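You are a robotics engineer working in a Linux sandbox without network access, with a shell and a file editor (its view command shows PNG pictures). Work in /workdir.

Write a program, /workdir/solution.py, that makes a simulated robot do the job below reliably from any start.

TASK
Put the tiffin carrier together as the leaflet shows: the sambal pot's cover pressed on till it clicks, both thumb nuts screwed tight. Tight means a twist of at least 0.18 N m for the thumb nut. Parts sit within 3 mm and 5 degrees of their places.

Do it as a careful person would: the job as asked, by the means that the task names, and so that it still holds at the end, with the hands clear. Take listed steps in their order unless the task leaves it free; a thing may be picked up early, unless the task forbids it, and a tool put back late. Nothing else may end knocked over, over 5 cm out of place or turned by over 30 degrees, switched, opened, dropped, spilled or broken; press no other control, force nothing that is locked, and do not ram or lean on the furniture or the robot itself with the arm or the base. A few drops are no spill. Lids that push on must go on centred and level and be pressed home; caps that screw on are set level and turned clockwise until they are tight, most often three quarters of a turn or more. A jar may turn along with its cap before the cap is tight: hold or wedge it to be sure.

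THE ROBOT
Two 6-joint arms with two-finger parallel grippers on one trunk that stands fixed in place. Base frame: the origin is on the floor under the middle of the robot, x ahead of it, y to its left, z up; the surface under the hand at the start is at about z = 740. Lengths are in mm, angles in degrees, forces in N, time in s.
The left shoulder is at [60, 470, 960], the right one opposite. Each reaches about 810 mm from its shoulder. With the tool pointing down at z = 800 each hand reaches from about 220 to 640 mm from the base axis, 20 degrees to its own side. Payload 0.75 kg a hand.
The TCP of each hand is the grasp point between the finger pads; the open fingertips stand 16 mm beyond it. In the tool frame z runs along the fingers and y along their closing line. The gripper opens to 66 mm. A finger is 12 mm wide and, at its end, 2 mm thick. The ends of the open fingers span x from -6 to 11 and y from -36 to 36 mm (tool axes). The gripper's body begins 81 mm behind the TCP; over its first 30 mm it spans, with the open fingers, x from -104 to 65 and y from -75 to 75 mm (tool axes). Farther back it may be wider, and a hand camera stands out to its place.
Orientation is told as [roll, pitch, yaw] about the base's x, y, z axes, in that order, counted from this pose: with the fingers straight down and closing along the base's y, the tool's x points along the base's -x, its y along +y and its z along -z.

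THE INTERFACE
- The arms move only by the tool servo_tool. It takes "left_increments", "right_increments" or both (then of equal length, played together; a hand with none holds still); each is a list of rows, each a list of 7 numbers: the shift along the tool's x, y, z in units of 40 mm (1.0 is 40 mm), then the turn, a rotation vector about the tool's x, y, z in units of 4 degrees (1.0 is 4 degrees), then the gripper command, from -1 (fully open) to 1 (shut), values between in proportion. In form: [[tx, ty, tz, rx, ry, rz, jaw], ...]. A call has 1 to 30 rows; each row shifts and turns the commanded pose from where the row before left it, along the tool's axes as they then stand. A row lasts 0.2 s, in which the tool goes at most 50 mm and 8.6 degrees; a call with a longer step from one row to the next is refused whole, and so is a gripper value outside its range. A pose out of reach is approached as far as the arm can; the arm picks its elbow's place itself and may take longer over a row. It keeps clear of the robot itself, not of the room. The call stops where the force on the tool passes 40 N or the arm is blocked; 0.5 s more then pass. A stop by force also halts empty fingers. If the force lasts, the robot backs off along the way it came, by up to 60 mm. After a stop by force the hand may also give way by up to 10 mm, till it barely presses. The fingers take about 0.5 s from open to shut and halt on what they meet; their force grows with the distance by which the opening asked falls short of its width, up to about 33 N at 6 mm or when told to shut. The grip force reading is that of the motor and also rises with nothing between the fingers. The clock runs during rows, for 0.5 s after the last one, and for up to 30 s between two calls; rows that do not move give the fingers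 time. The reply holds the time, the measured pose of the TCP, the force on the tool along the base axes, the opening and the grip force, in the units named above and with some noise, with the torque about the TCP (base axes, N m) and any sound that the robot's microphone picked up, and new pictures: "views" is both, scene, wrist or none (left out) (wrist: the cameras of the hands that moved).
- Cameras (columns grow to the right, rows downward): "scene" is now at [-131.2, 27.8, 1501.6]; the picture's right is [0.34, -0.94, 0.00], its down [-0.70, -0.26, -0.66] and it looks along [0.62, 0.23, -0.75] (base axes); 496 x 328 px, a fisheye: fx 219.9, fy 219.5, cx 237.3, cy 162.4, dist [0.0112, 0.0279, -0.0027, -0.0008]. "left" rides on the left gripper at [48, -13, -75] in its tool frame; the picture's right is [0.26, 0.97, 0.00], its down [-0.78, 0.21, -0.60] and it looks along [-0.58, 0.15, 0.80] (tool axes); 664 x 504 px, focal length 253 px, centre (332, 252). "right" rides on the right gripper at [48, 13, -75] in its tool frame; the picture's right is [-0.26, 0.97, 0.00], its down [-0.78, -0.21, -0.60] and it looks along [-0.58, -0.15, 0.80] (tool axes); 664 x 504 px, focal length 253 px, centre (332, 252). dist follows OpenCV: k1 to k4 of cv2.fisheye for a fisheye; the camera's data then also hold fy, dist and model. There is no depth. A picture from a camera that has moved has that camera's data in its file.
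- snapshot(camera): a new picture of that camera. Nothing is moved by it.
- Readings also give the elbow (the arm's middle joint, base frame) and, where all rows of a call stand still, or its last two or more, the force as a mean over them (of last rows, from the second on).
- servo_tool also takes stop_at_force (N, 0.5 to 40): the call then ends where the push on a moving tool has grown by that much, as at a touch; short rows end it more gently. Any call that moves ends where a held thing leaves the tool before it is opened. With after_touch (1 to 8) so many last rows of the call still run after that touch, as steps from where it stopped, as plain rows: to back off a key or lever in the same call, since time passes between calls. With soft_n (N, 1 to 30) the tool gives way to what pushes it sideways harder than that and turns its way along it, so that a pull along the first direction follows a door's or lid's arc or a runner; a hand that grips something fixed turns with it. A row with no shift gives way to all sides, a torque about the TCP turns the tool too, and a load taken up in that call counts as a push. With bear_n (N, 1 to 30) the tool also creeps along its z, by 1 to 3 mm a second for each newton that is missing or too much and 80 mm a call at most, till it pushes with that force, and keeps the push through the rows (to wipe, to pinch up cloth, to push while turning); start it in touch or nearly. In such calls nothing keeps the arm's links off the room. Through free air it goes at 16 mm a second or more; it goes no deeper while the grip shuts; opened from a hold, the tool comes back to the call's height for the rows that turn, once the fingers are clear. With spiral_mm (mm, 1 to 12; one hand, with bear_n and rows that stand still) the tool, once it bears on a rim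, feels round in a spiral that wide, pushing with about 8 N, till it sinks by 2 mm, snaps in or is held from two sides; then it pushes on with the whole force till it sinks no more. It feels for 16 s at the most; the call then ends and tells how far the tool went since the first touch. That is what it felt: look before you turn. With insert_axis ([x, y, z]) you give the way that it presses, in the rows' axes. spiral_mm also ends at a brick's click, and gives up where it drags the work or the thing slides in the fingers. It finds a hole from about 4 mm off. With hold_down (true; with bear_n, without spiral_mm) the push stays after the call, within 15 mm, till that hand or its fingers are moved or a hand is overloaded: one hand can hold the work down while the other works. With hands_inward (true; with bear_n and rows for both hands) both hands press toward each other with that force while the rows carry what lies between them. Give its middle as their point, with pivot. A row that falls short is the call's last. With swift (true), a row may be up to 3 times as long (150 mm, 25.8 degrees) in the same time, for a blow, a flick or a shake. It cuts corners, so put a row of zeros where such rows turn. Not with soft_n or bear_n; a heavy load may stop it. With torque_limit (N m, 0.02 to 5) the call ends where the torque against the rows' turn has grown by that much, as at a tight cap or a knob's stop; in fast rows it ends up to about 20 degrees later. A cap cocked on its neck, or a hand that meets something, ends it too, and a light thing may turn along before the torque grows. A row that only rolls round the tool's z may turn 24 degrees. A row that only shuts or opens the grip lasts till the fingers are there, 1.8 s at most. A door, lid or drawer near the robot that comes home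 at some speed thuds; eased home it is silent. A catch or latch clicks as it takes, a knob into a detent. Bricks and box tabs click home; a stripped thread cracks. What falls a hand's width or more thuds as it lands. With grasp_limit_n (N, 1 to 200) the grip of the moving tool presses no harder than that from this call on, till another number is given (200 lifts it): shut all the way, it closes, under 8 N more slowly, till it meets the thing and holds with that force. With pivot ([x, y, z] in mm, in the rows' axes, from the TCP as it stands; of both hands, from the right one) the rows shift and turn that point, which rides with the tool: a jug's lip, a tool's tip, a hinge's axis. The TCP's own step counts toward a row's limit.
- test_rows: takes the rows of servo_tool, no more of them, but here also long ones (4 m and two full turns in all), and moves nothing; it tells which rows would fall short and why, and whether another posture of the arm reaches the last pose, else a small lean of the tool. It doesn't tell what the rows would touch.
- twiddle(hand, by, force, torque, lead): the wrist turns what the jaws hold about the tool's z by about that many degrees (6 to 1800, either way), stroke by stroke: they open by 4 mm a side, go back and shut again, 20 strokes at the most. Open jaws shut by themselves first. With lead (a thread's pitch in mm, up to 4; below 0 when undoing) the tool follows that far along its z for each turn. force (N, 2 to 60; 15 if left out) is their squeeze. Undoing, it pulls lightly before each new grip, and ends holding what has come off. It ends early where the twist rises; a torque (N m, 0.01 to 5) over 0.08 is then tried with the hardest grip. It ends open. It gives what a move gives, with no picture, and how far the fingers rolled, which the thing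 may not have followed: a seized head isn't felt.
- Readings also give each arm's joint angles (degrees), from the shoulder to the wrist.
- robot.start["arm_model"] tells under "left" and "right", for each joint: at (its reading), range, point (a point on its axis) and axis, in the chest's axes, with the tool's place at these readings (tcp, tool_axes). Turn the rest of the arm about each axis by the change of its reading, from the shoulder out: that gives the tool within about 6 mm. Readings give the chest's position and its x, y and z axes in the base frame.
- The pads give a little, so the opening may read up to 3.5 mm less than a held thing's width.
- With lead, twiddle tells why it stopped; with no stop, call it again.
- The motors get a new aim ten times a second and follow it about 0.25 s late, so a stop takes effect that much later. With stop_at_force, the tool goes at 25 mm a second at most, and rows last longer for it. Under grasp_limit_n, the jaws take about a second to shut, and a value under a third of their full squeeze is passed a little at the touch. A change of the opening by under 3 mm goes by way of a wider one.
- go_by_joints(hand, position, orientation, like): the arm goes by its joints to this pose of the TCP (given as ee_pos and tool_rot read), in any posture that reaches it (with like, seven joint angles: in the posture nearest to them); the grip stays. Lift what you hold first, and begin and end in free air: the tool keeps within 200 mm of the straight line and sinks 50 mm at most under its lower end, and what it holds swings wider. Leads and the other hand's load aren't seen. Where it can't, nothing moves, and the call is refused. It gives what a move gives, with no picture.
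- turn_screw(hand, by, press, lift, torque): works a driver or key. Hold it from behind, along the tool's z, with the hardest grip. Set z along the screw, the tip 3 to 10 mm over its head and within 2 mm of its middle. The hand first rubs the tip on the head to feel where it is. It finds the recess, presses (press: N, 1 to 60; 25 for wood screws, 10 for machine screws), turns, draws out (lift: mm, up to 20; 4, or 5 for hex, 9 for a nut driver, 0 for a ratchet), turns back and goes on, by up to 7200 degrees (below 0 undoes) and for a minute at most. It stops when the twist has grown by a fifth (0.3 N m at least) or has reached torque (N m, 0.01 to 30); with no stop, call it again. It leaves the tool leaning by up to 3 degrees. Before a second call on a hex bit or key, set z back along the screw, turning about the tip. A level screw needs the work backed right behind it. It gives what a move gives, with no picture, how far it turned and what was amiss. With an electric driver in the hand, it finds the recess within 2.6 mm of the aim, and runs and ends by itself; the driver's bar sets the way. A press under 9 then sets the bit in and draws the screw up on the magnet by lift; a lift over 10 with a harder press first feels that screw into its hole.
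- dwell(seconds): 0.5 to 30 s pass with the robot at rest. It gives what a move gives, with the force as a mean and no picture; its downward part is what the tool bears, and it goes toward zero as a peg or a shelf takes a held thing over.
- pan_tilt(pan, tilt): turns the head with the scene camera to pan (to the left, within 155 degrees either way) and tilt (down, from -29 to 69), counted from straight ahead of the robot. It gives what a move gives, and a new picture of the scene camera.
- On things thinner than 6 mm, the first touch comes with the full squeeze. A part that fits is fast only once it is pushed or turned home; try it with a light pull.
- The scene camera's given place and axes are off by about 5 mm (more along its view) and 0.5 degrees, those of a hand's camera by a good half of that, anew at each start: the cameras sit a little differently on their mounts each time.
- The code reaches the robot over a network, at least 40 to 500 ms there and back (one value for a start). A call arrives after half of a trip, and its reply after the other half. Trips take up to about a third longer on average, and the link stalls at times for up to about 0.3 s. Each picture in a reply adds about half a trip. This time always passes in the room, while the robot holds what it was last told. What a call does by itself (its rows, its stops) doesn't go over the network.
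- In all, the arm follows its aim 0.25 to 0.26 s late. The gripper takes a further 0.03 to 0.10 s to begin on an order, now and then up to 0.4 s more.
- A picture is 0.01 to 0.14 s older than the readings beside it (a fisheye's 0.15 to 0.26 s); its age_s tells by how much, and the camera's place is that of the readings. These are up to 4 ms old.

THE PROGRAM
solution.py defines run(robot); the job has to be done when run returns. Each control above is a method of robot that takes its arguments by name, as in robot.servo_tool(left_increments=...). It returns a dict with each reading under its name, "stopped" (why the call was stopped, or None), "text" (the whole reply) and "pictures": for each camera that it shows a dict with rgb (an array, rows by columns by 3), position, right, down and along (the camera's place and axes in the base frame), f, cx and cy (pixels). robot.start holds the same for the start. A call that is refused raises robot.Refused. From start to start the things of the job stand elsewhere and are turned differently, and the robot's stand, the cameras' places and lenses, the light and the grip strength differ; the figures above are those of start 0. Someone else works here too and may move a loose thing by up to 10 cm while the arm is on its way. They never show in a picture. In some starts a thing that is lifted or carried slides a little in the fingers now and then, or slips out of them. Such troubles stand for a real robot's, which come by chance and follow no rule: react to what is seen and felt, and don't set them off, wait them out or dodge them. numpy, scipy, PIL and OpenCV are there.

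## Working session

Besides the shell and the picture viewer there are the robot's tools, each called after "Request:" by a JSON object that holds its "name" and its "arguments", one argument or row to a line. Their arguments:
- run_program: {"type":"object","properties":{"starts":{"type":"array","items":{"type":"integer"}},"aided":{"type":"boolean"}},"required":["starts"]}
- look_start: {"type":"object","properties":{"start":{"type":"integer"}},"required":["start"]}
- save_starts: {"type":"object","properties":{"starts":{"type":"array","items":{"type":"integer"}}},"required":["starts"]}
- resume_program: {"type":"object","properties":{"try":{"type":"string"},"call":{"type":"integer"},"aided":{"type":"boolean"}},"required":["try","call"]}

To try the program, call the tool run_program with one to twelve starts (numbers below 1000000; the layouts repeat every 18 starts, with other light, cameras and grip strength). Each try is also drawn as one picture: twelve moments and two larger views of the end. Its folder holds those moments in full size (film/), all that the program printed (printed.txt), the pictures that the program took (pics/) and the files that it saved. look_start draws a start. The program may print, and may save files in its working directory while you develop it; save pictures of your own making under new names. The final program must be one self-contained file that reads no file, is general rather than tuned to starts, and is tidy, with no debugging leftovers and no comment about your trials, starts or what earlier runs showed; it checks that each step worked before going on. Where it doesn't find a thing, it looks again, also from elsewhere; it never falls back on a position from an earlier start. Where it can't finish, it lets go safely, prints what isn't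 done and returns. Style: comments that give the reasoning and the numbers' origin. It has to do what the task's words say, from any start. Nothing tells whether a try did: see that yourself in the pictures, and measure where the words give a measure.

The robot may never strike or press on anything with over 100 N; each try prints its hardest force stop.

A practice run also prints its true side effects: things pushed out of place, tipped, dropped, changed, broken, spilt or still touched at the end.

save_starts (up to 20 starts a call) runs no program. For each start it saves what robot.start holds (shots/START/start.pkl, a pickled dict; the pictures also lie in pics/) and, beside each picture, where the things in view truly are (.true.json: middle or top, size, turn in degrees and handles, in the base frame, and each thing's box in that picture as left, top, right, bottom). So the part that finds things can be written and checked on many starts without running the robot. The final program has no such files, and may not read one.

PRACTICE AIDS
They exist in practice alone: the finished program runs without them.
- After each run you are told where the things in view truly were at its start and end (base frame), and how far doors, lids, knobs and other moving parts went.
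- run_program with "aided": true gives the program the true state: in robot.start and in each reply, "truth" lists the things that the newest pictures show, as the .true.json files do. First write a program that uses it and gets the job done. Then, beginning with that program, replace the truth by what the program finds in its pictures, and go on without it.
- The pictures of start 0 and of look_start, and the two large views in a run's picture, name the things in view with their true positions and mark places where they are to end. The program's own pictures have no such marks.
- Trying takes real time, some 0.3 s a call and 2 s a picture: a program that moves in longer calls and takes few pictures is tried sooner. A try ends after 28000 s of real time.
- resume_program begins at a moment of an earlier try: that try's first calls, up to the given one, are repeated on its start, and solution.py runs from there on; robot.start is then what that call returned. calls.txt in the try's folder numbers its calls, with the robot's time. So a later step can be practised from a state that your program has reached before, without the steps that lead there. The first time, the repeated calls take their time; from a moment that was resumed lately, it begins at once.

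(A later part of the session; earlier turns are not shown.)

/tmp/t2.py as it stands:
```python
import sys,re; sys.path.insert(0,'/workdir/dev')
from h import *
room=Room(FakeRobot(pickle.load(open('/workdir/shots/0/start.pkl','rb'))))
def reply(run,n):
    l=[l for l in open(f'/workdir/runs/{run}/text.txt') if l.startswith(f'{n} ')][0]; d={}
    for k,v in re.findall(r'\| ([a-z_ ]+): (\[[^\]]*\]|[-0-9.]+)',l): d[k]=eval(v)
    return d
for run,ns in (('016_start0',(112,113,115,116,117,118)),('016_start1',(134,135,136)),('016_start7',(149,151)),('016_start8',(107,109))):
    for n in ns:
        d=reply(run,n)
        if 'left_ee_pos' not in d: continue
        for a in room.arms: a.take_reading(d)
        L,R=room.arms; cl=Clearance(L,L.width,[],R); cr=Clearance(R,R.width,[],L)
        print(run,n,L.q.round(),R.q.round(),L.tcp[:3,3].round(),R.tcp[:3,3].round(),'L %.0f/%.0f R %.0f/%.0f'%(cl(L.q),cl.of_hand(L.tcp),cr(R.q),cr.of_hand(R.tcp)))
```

```bash
cd /workdir; for s in 2 4; do echo == $s; awk '/fetch sambal pot /{p=1} p' runs/016_start$s/log.txt | grep -v "view \|look \|measured\|settled\|width" | grep -v '^  File\|^    [a-z~^]' | cut -c1-170 | awk '/stroke|step/{n++; if(n%3) next} 1' | head -90; done; ls -l --time-style=full-iso runs/016_start*/log.txt runs/016_start2/look014.jpg
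```

```text
== 2
fetch sambal pot left [ 0.  0. 24.] 0.0
pick sambal pot left miss [ 0.42  0.88  0.01  0.23 -0.04 -0.27] [-42.  26.  24.  -0.  41.  81.]
   entered [-1.47  2.29  2.34  0.13  0.35 -0.13]
   ARM [-0.18 -2.72 -2.34]
   SEEN [-0.47 -1.29 -1.05]
   entered [ 1.21 -0.89  5.29 -0.33 -0.5  -0.03]
   ARM [-0.44  1.43 -5.29]
   SEEN [-0.45  1.07 -4.67]
   lower [ 0.8   0.91 -1.32  0.06 -0.06  0.22] [1.0, -3.4, 3.8] 42.6
   lower [ 0.47  1.06 -1.23  0.14 -0.    0.12] [6.6, -11.1, 5.1] 42.6
   in hand at [-1.01 -0.57  1.23]
SEAT sambal pot [ 0.06 -0.34 -0.19 -0.43 -0.02 -0.02] true [333.0, -18.0, 857.0] yaw -22.0 tilt 0 | est [333.3 -17.8 856.4] yaw 36.5 tilt 0.4
SAVED pot call 356
fetch sambal pot cover right [0. 0. 5.] 0.0
pick sambal pot cover right miss [ 0.27  0.33  0.06  0.36 -0.06 -0.04] [ 13.  58. -37.  -0.  69.  21.]
   entered [ 0.44 -0.1   4.26  0.06 -0.08 -0.03]
   ARM [-0.37  0.25 -4.26]
   SEEN [-0.94  0.67 -4.7 ]
   lower [ 0.73 -0.72  0.08 -0.36  0.24  0.27] [5.4, 8.6, 6.0] 49.1
   in hand at [-0.41  0.94 -0.08]
SEAT sambal pot cover [-0.33  0.91  0.69 -1.09  1.17  0.02] true [333.0, -17.0, 871.0] yaw -99.0 tilt 0 | est [332.7 -16.9 870.9] yaw 21.6 tilt 1.6
SAVED cover call 402
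touch_down right mark 23.0 tilt 0 [336.7  -16.62 892.71] [ 59.  38. -34.  -0.  85.  56.]
TEXT 409 ['heard: snap']
press 8 [ 1.57  0.92  0.21  0.01 -0.    0.01] [-2.6, -4.9, 8.2] False
press 14 [ 1.43  0.75  0.41  0.   -0.    0.01] [3.7, 4.6, 18.3] False
press 20 [ 1.53  0.75  0.51  0.   -0.    0.  ] [-1.2, -3.1, 21.9] False
press 26 [1.51 0.73 0.61 0.   0.   0.  ] [-2.8, -3.1, 26.6] False
press 32 [1.56 0.58 0.91 0.   0.   0.  ] [1.6, 3.1, 35.2] False
SEAT sambal pot cover [-0.21  1.14 -1.54  0.14  0.2   0.05] true [333.0, -17.0, 870.0] yaw -98.0 tilt 0 | est [331.9 -16.9 868.7] yaw 36.6 tilt 0.2
fetch tiffin lid right [ 0.  0. 18.] 0.0
pick tiffin lid right miss [ 0.47 -0.19 -0.3  -0.02 -0.21  0.13] [17. 29. 19.  0. 42. 16.]
   entered [ 1.12  1.11  8.29  0.85 -0.72 -0.19]
   ARM [-0.59 -1.23 -8.68 -0.59 -1.69 -7.9 ]
   SEEN [-0.22 -0.36 -7.07 -0.21 -0.89 -6.01]
   lower [ 0.26  0.32 -0.11  0.01  0.04  0.06] [6.9, 9.1, 5.1] 20.0
   in hand at [-0.11 -0.47  0.15 -0.11 -0.32  0.06]
SEAT tiffin lid [-0.76  0.12 -0.62 -0.02  0.12  0.03] true [333.0, -18.0, 894.0] yaw 157.0 tilt 0 | est [333.2 -18.2 893.6] yaw -23.4 tilt 0.1
fetch tiffin handle right [ 0.  0. 40.] 2.0
pick tiffin handle right miss [ 0.48 -0.24  0.95  0.17 -0.04  0.12] [ 12.  56. -35.  -4.  50. 100.]
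   entered [ 0.48  0.26  5.73  0.48 -0.5   0.18]
   ARM [-0.34 -0.65 -6.04 -0.34 -0.21 -5.41]
   SEEN [-0.03 -0.55 -7.95 -0.03 -1.24 -6.86]
   lower [-1.21 -0.18  0.01 -0.12  0.08  0.03] [4.3, 4.8, 4.2] 16.6
   in hand at [ 1.03  0.63  0.01  1.03  0.69 -0.04]
SEAT tiffin handle [ 0.74  0.38  0.18  0.24  0.45 -0.23] true [334.0, -18.0, 918.0] yaw -23.0 tilt 0 | est [334.5 -18.5 918.6] yaw -23.8 tilt 0.5
SAVED handle call 497
aside thumb nut [ 450. -200.  744.] right
pick thumb nut right miss [-0.16 -0.62 -0.2   0.04 -0.03  0.04] [ 38.  65. -41.  -6.  24.   9.]
   lower [ -0.28   0.41 -19.33   0.3    0.16  -0.09] [-2.1, -1.7, 3.3] 25.2
   lower [-0.5   0.53 -4.45  0.35  0.56 -0.25] [-4.2, -0.4, 3.0] 25.2
   lower [-3.23 -0.52 -0.88 -0.15  0.9  -0.12] [-1.6, -0.2, 3.7] 25.2
   lower [-1.94  0.35  0.31  0.14  0.34  0.23] [-2.7, -0.8, 2.0] 25.2
fetch thumb nut right [ 0.  0. 11.] 0.0
pick thumb nut right miss [-0.11 -0.58 -0.29  0.13 -0.   -0.06] [ 34.  40.  -1.   1.  51. -56.]
   entered [-0.32 -0.18  3.26  0.41  0.06  0.04]
   ARM [ 0.22  0.29 -3.26]
   SEEN [ 0.3  -0.85 -2.51]
   lower [ 0.2   0.35  0.19 -0.39  0.01  0.12] [2.3, 6.0, 5.4] 25.2
   NUT at [-0.04 -0.4  -0.19] [ 67.  36. -28.  -1.  82.  91.] true [270.0, 10.0, 912.0] yaw -83.0 tilt 0 | est [270.3   9.7 912.2] yaw -24.1 tilt 0.4
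   centred [-0.21 -0.42  0.19 -0.04  0.11 -0.01] true [270.0, 10.0, 912.0] yaw -84.0 tilt 0 | est [270.4   9.3 912.4] yaw -24.3 tilt 0.5
SAVED nut0 call 568
touch_down left mark -1.5 tilt 59 [384.34   5.42 901.65] [-38.  52. -42. -58.  93. -27.]
true [270.0, 10.0, 912.0] yaw -163.0 tilt 0 | est [270.4   9.3 912.4] yaw -24.3 tilt 0.5
   stroke 2 wound 0.056 24.7 7.8 [0.06, -0.05, 0.15] [-0.49  0.68 -1.15] [0.1, -0.6, 21.3]
   stroke 5 wound 0.095 24.7 7.4 [0.08, -0.05, 0.16] [-0.3   0.88 -2.44] [-4.8, 2.0, 20.2]
true [270.0, 10.0, 911.0] yaw 163.0 tilt 0 | est [270.4   9.3 912.4] yaw -24.3 tilt 0.5
   stroke 8 wound 0.049 25.5 10.0 [-0.2, 0.04, 0.17] [-0.79  0.88 -2.04] [-2.3, 1.0, 21.3]
true [270.0, 10.0, 910.0] yaw 134.0 tilt 0 | est [270.4   9.3 912.4] yaw -24.3 tilt 0.5
   stroke 11 wound 0.089 25.5 9.6 [-0.17, 0.04, 0.13] [-0.09  0.58 -1.74] [-1.4, -0.2, 20.1]
   stroke 14 wound 0.097 25.2 9.4 [-0.06, 0.02, 0.11] [-0.49  0.78 -2.44] [-0.6, 0.1, 20.8]
true [270.0, 10.0, 910.0] yaw 57.0 tilt 0 | est [270.4   9.3 912.4] yaw -24.3 tilt 0.5
   stroke 17 wound 0.049 24.7 6.9 [-0.18, 0.19, 0.15] [-0.49  0.68 -3.23] [0.1, 1.4, 20.3]
   stroke 20 wound 0.043 25.0 6.3 [-0.14, 0.06, 0.15] [-0.6   0.68 -2.94] [-1.0, 0.4, 20.1]
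true [270.0, 10.0, 910.0] yaw 57.0 tilt 0 | est [270.4   9.3 912.4] yaw -24.3 tilt 0.5
   stroke 23 wound 0.107 25.5 7.8 [-0.04, -0.05, 0.11] [-1.    0.98 -3.54] [-0.5, 0.7, 20.8]
true [270.0, 10.0, 910.0] yaw 57.0 tilt 0 | est [270.4   9.3 912.4] yaw -24.3 tilt 0.5
   stroke 26 wound 0.107 24.7 6.7 [0.11, 0.01, 0.15] [-0.49  0.47 -2.45] [-0.4, -0.4, 20.6]
   stroke 29 wound 0.027 25.5 7.8 [-0.18, 0.07, 0.16] [ 0.11  0.27 -2.64] [0.3, -0.5, 20.3]
true [270.0, 10.0, 910.0] yaw 57.0 tilt 0 | est [270.4   9.3 912.4] yaw -24.3 tilt 0.5
Traceback (most recent call last):

cpu 133.992356611
== 4
fetch sambal pot left [ 0.  0. 24.] 0.0
pick sambal pot left miss [ 0.48 -0.25  1.09 -0.21 -0.11  0.14] [-35.  47. -18.   0.  61. -70.]
   entered [-0.67  0.5   5.23 -0.08 -0.21 -0.04]
   ARM [ 0.46 -0.7  -5.23]
   SEEN [-0.25 -0.35 -5.09]
   lower [-0.2   1.57 -0.61  0.27  0.08 -0.12] [5.2, -9.5, 5.5] 42.9
   in hand at [-0.36 -1.54  0.61]
SEAT sambal pot [ 0.12 -0.97  0.36 -0.13 -0.3   0.22] true [327.0, 1.0, 857.0] yaw 20.0 tilt 0 | est [327.5   0.2 856.8] yaw 20.6 tilt 0.3
SAVED pot call 498
fetch sambal pot cover right [0. 0. 5.] 1.25
pick sambal pot cover right miss [-0.43  0.84  1.33 -0.07 -0.02  0.34] [ 30.  54. -28. -11.  52.  41.]
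   entered [ 1.24  1.23  4.62  0.47  0.01 -0.22]
   ARM [-1.74  0.19 -4.62]
   SEEN [-1.74 -0.03 -6.39]
   in hand at [-1.74 -0.03  0.11]
SEAT sambal pot cover [-1.01  0.52 -0.22  0.08  0.48  0.03] true [325.0, 1.0, 871.0] yaw -139.0 tilt 0 | est [326.   -0.6 870.4] yaw 50.8 tilt 0.5
SAVED cover call 536
touch_down right mark 22.5 tilt 1 [328.11   2.5  892.43] [ 61.  41. -38.  -1.  87.   8.]
TEXT 543 ['heard: snap']
press 8 [ 0.88  0.45  1.81  0.   -0.    0.  ] [-0.2, -0.4, 11.6] False
press 14 [ 0.83  0.2   1.9   0.   -0.    0.01] [3.7, 4.4, 19.0] False
press 20 [ 0.85 -0.12  2.1   0.   -0.01  0.01] [4.1, 6.1, 25.9] False
press 26 [ 1.12 -0.04  2.09 -0.   -0.01  0.01] [-2.4, -4.2, 28.0] False
press 32 [ 1.04 -0.16  2.18 -0.   -0.01  0.01] [-0.6, -3.4, 34.2] False
SEAT sambal pot cover [-0.93  0.82 -1.49 -0.17  0.08 -0.25] true [325.0, 1.0, 870.0] yaw -139.0 tilt 0 | est [325.7   0.5 869. ] yaw 20.6 tilt 0.2
fetch tiffin lid right [ 0.  0. 18.] 0.0
pick tiffin lid right miss [ 0.5  -0.5   0.7  -0.06 -0.23 -0.18] [  9.  27.  23.  -0.  40. -61.]
   entered [ 0.58  1.15  5.82  0.5  -0.32 -0.06]
   ARM [-1.14 -0.52 -6.49 -1.14 -0.67 -5.16]
   SEEN [-0.21 -0.13 -5.99 -0.2   0.48 -4.56]
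   lower [ 0.12 -1.52  0.2  -0.07 -0.01 -0.11] [9.2, 14.7, -0.2] 19.8
   in hand at [ 0.79  1.42 -0.17  0.79  1.16 -0.23]
SEAT tiffin lid [-0.2   0.31 -0.86 -0.13 -0.22  0.49] true [325.0, 3.0, 894.0] yaw 36.0 tilt 0 | est [325.6   1.9 893. ] yaw 36.1 tilt 0.3
fetch tiffin handle right [ 0.  0. 40.] 1.25
pick tiffin handle right miss [-0.88 -0.29 -0.89  0.07  0.26  0.06] [  6.  44. -15. -13.  53.  55.]
   entered [ 0.8   0.5   5.72  0.31 -0.39 -0.04]
   ARM [-0.94  0.11 -6.32 -0.94  0.   -5.11]
   SEEN [-0.57  0.28 -5.75 -0.57  0.14 -5.22]
   lower [-0.61 -1.06 -0.29 -0.32 -0.01  0.11] [-0.2, 0.2, 4.3] 16.7
   in hand at [1.11 0.38 0.5  1.11 0.64 0.08]
SEAT tiffin handle [ 0.44  0.07 -0.19  0.25 -0.31 -0.33] true [326.0, 3.0, 918.0] yaw -145.0 tilt 0 | est [326.4   1.7 918.1] yaw 35.1 tilt 0.4
SAVED handle call 635
aside thumb nut [ 390. -240.  744.] right
pick thumb nut right miss [ 0.27 -0.17  1.26  0.19  0.11  0.12] [42. 35. 18. 50. 37. 68.]
   lower [ -0.86   0.72 -10.94  -0.22   0.03   0.3 ] [-8.2, -4.8, 3.2] 24.2
   lower [-3.65 -0.14  0.61 -0.28  0.53 -0.04] [-3.4, -1.8, 4.5] 24.2
fetch thumb nut right [ 0.  0. 11.] 0.0
pick thumb nut right miss [-0.17 -1.17  1.42 -0.06  0.11 -0.53] [35. 31. 18.  0. 41. 35.]
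   entered [ 0.33 -0.01  0.56 -0.26  0.21 -0.08]
   ARM [-0.26  0.2  -0.56]
   entered [ 0.67  0.93  2.31  0.38 -0.32  0.07]
   ARM [-1.09 -0.34 -2.31]
   SEEN [ 0.24  1.06 -1.34]
   entered [ 0.67  0.2   4.46  0.18 -0.32 -0.04]
   ARM [-0.66  0.24 -4.46]
   SEEN [ 0.58  0.52 -4.26]
   NUT at [0.58 0.52 0.14] [ 64.  27. -13.   1.  76.  27.] true [268.0, -38.0, 912.0] yaw -98.0 tilt 0 | est [268.6 -39.5 912.4] yaw 36.5 tilt 0.0
   centred [ 0.05  0.23 -0.76  0.14  0.28 -0.21] true [268.0, -38.0, 912.0] yaw -98.0 tilt 0 | est [268.6 -39.7 912.4] yaw 36.3 tilt 0.3
SAVED nut0 call 741
touch_down left mark 8.0 tilt 59 [331.92  58.63 901.15] [-41.  14.  25. -86.  41. -31.]
true [267.0, -38.0, 912.0] yaw -170.0 tilt 0 | est [268.6 -39.7 912.4] yaw 36.3 tilt 0.3
   stroke 2 wound 0.059 25.3 14.7 [-0.04, 0.0, 0.13] [ 3.73 -1.31 -2.07] [-0.8, 0.5, 16.1]
   stroke 5 wound 0.125 24.6 12.3 [-0.14, -0.03, 0.17] [ 5.83 -1.62 -2.67] [-0.9, 0.9, 16.8]
true [265.0, -38.0, 911.0] yaw 158.0 tilt 0 | est [268.6 -39.7 912.4] yaw 36.3 tilt 0.3
   stroke 8 wound 0.127 24.6 9.7 [-0.01, -0.01, 0.14] [ 4.23  0.08 -2.67] [0.9, -0.1, 4.0]
true [264.0, -40.0, 910.0] yaw 122.0 tilt 0 | est [268.6 -39.7 912.4] yaw 36.3 tilt 0.3
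   stroke 11 wound 0.130 24.9 10.1 [0.01, -0.03, 0.16] [ 3.53  0.18 -3.27] [-0.2, 0.6, 1.3]
   stroke 14 wound 0.066 24.9 12.5 [-0.02, -0.07, 0.12] [ 2.73 -0.32 -4.26] [-0.3, 0.4, 0.9]
true [264.0, -40.0, 909.0] yaw 85.0 tilt 0 | est [268.6 -39.7 912.4] yaw 36.3 tilt 0.3
   stroke 17 wound 0.083 25.3 13.3 [-0.16, 0.03, 0.16] [ 2.93  0.49 -3.36] [-0.2, 1.4, 0.7]
   stroke 20 wound 0.119 25.3 15.4 [-0.14, -0.03, 0.18] [ 3.64  0.48 -3.76] [-0.9, 0.2, 0.2]
true [263.0, -40.0, 910.0] yaw 43.0 tilt 0 | est [268.6 -39.7 912.4] yaw 36.3 tilt 0.3
   stroke 23 wound 0.091 25.3 12.8 [-0.13, 0.0, 0.17] [ 3.13  0.48 -3.87] [-0.5, 0.9, 0.9]
true [263.0, -40.0, 910.0] yaw 43.0 tilt 0 | est [268.6 -39.7 912.4] yaw 36.3 tilt 0.3
   stroke 26 wound 0.098 24.6 11.5 [-0.13, 0.05, 0.12] [ 3.04  0.78 -4.46] [-0.3, 0.5, 1.2]
Traceback (most recent call last):

cpu 212.174852898
-rw-r--r-- 1 agent agent 11181 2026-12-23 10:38:42.717627729 +0000 runs/016_start0/log.txt
-rw-r--r-- 1 agent agent 13206 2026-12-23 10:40:18.493623428 +0000 runs/016_start1/log.txt
-rw-r--r-- 1 agent agent 56913 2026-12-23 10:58:26.509574566 +0000 runs/016_start2/log.txt
-rw-r--r-- 1 agent agent 72047 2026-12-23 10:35:40.737635902 +0000 runs/016_start2/look014.jpg
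-rw-r--r-- 1 agent agent 21461 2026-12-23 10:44:12.665612911 +0000 runs/016_start3/log.txt
-rw-r--r-- 1 agent agent 79183 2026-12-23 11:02:40.097563178 +0000 runs/016_start4/log.txt
-rw-r--r-- 1 agent agent  2393 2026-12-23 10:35:26.425636544 +0000 runs/016_start6/log.txt
-rw-r--r-- 1 agent agent 11539 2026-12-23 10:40:25.245623125 +0000 runs/016_start7/log.txt
-rw-r--r-- 1 agent agent  9480 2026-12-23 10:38:15.529628950 +0000 runs/016_start8/log.txt
```

```bash
cd /workdir; for s in 2 4; do grep "stroke\|step\|TEXT" runs/016_start$s/log.txt | tail -9 | cut -c1-170; tail -1 runs/016_start$s/text.txt | cut -c1-900; done; sed -i 's/\\| (\[a-z_ \]+): (\\\[\[^\\\]\]\*\\\]|/\\| ([a-z_ ]+): (\\[[^\\]\\[]*\\]|/' /tmp/t2.py; python3 /tmp/t2.py
```

```text
   stroke 24 wound 0.084 25.2 7.9 [0.03, -0.08, 0.13] [-0.9   0.67 -3.34] [0.0, -0.1, 20.7]
   stroke 25 wound 0.061 25.0 7.6 [-0.12, 0.08, 0.2] [-0.59  0.58 -2.54] [-0.4, 0.0, 20.2]
   stroke 26 wound 0.107 24.7 6.7 [0.11, 0.01, 0.15] [-0.49  0.47 -2.45] [-0.4, -0.4, 20.6]
   stroke 27 wound 0.109 24.7 6.8 [0.19, -0.03, 0.2] [ 2.54 -2.23 -2.61] [-0.9, -0.1, 21.3]
   stroke 28 wound 0.082 25.2 9.1 [0.18, 0.0, 0.16] [ 1.73 -1.83 -2.82] [-1.1, -0.1, 20.6]
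   stroke 29 wound 0.027 25.5 7.8 [-0.18, 0.07, 0.16] [ 0.11  0.27 -2.64] [0.3, -0.5, 20.3]
   stroke 30 wound 0.075 25.2 8.7 [-0.16, 0.01, 0.21] [ 0.    0.68 -2.53] [-1.1, -0.3, 20.7]
   stroke 31 wound 0.075 25.0 8.8 [0.11, 0.01, 0.25] [ 0.1   0.47 -2.85] [-0.5, -0.3, 20.6]
TEXT 615 ['stopped in row 12 (right hand): the held thing left the tool; the commanded pose is now the measured one']
615 servo_tool t: 1108.5 | left_ee_pos: [391.0, 15.0, 911.0] | left_tool_rot: [-50.5, 32.9, -23.2] | left_wrist_force: [2.0, -1.3, 1.9] | left_ft_torque: [0.09, -0.02, 0.11] | left_grip_width: 0.0 | left_finger_force: 14.5 | left_joint angles: [36.8, 53.8, 0.0, 50.1, 56.3, 91.3, 22.7] | left_elbow: [282.2, 304.0, 1088.9] | right_ee_pos: [266.4, 10.2, 926.3] | right_tool_rot: [-1.2, 2.0, -64.2] | right_wrist_force: [0.6, 2.9, 2.1] | right_ft_torque: [-0.1, 0.14, 0.01] | right_grip_width: 25.2 | right_finger_force: 3.4 | right_joint angles: [65.8, 35.9, 0.0, 62.2, 2.4, 81.5, 129.6] | right_elbow: [152.1, -266.1, 1168.0] | right joints allow a turn about the tool's z of: [40.0, -300.0] | chest position: [-0.1, -0.0, 960.0] | chest axes: [[1.0, 0.0, 0.0001], [0.0, 1.0, 0.0], [-0.0001, 0.0, 1.0]] | head pan, tilt: [0.5, 58.0] | stopped in row 12 (right hand): the held thing left the tool; the
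   stroke 21 wound 0.091 24.6 12.3 [-0.21, 0.13, 0.14] [ 2.73  0.19 -4.26] [-1.1, 0.5, 1.0]
   stroke 22 wound 0.084 25.3 13.7 [0.11, -0.01, 0.13] [ 2.83  0.39 -3.76] [0.3, 0.0, 1.4]
   stroke 23 wound 0.091 25.3 12.8 [-0.13, 0.0, 0.17] [ 3.13  0.48 -3.87] [-0.5, 0.9, 0.9]
   stroke 24 wound 0.084 24.6 10.1 [-0.16, -0.03, 0.14] [ 2.93  0.59 -3.86] [-0.4, 0.7, 0.1]
   stroke 25 wound 0.062 25.3 14.6 [-0.14, 0.0, 0.18] [ 3.04  0.88 -3.96] [-0.6, 1.2, 0.6]
   stroke 26 wound 0.098 24.6 11.5 [-0.13, 0.05, 0.12] [ 3.04  0.78 -4.46] [-0.3, 0.5, 1.2]
   stroke 27 wound 0.094 25.1 11.0 [0.04, -0.05, 0.1] [ 3.23  0.28 -4.46] [-0.3, 1.0, 0.5]
   stroke 28 wound 0.091 24.4 8.2 [-0.15, 0.14, 0.1] [ 6.93 -1.03 -4.18] [-0.6, 0.2, 0.7]
TEXT 784 ['stopped in row 12 (right hand): the held thing left the tool; the commanded pose is now the measured one']
784 servo_tool t: 1336.4 | left_ee_pos: [311.9, 69.1, 865.6] | left_tool_rot: [-35.7, 40.4, 36.8] | left_wrist_force: [-0.8, -0.5, -0.6] | left_ft_torque: [0.0, -0.03, 0.06] | left_grip_width: 0.0 | left_finger_force: 21.3 | left_joint angles: [42.6, 21.7, 0.0, 117.7, 86.2, 38.8, 21.3] | left_elbow: [182.0, 358.2, 1216.9] | right_ee_pos: [262.2, -39.2, 926.8] | right_tool_rot: [-0.2, -0.5, 8.0] | right_wrist_force: [-0.7, 0.8, 1.2] | right_ft_torque: [0.09, 0.01, -0.14] | right_grip_width: 23.3 | right_finger_force: 1.7 | right_joint angles: [65.1, 26.1, 0.0, 78.7, -0.6, 75.1, 57.2] | right_elbow: [138.1, -301.9, 1203.0] | right joints allow a turn about the tool's z of: [110.0, -230.0] | chest position: [-0.1, -0.1, 960.1] | chest axes: [[1.0, 0.0, 0.0001], [0.0, 1.0, 0.0001], [-0.0001, -0.0001, 1.0]] | head pan, tilt: [10.9, 31.2] | stopped in row 12 (right hand): the held thing left t
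016_start0 112 [-43.  20.  15.  18.  46. -54.] [ 46. -11.  26. -45.  63.  27.] [410. 203. 859.] [ 392. -310. 1041.] L 40/40 R 40/40
016_start0 113 [-43.  20.  15.  18.  46. -53.] [ 76.  48. -15. -93.  35.  38.] [410. 203. 860.] [330. 136. 863.] L 18/18 R 24/24
016_start0 116 [-53.  27.   1.  11.  49. -23.] [ 76.  48. -15. -93.  35.  37.] [380.  90. 860.] [330. 135. 862.] L -15/-15 R -12/-12
016_start0 117 [-51.  26.   6.  12.  47. -29.] [ 76.  48. -14. -93.  35.  37.] [385. 117. 850.] [329. 133. 859.] L -15/-15 R -8/-8
016_start0 118 [-51.  26.   6.  12.  47. -28.] [ 76.  48. -14. -92.  35.  35.] [384. 115. 849.] [328. 132. 857.] L -17/-17 R -7/-7
016_start1 135 [-45.  34.  -9.  -6.  59.  38.] [ 55.  34. -10.  35.  30. -27.] [413.  99. 848.] [368.  66. 908.] L -13/-13 R -5/-5
016_start1 136 [-44.  33.  -4.  -4.  57.  28.] [ 53.  34. -10.  35.  30. -27.] [404. 115. 837.] [383.  56. 903.] L -9/-9 R 0/0
016_start7 149 [-31.  13.  27.   7.  39. -35.] [ 70.  50. -25. -73.  19.  36.] [411. 281. 855.] [354. 170. 882.] L 28/28 R 40/40
016_start7 151 [-36.  22.  12.   5.  45. -22.] [ 69.  50. -23. -73.  19.  38.] [437. 213. 851.] [371. 155. 869.] L -2/-2 R 7/7
016_start8 107 [-37.  24.   9.  -9.  71. 152.] [ 71.  46. -22. -19.  28. 127.] [350. 218. 856.] [300. 144. 858.] L 12/12 R 14/14
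016_start8 109 [-39.  26.   5.  -3.  64. 102.] [ 66.  46. -22. -19.  30. 128.] [385. 197. 850.] [357. 111. 851.] L -8/-8 R -4/-4
```

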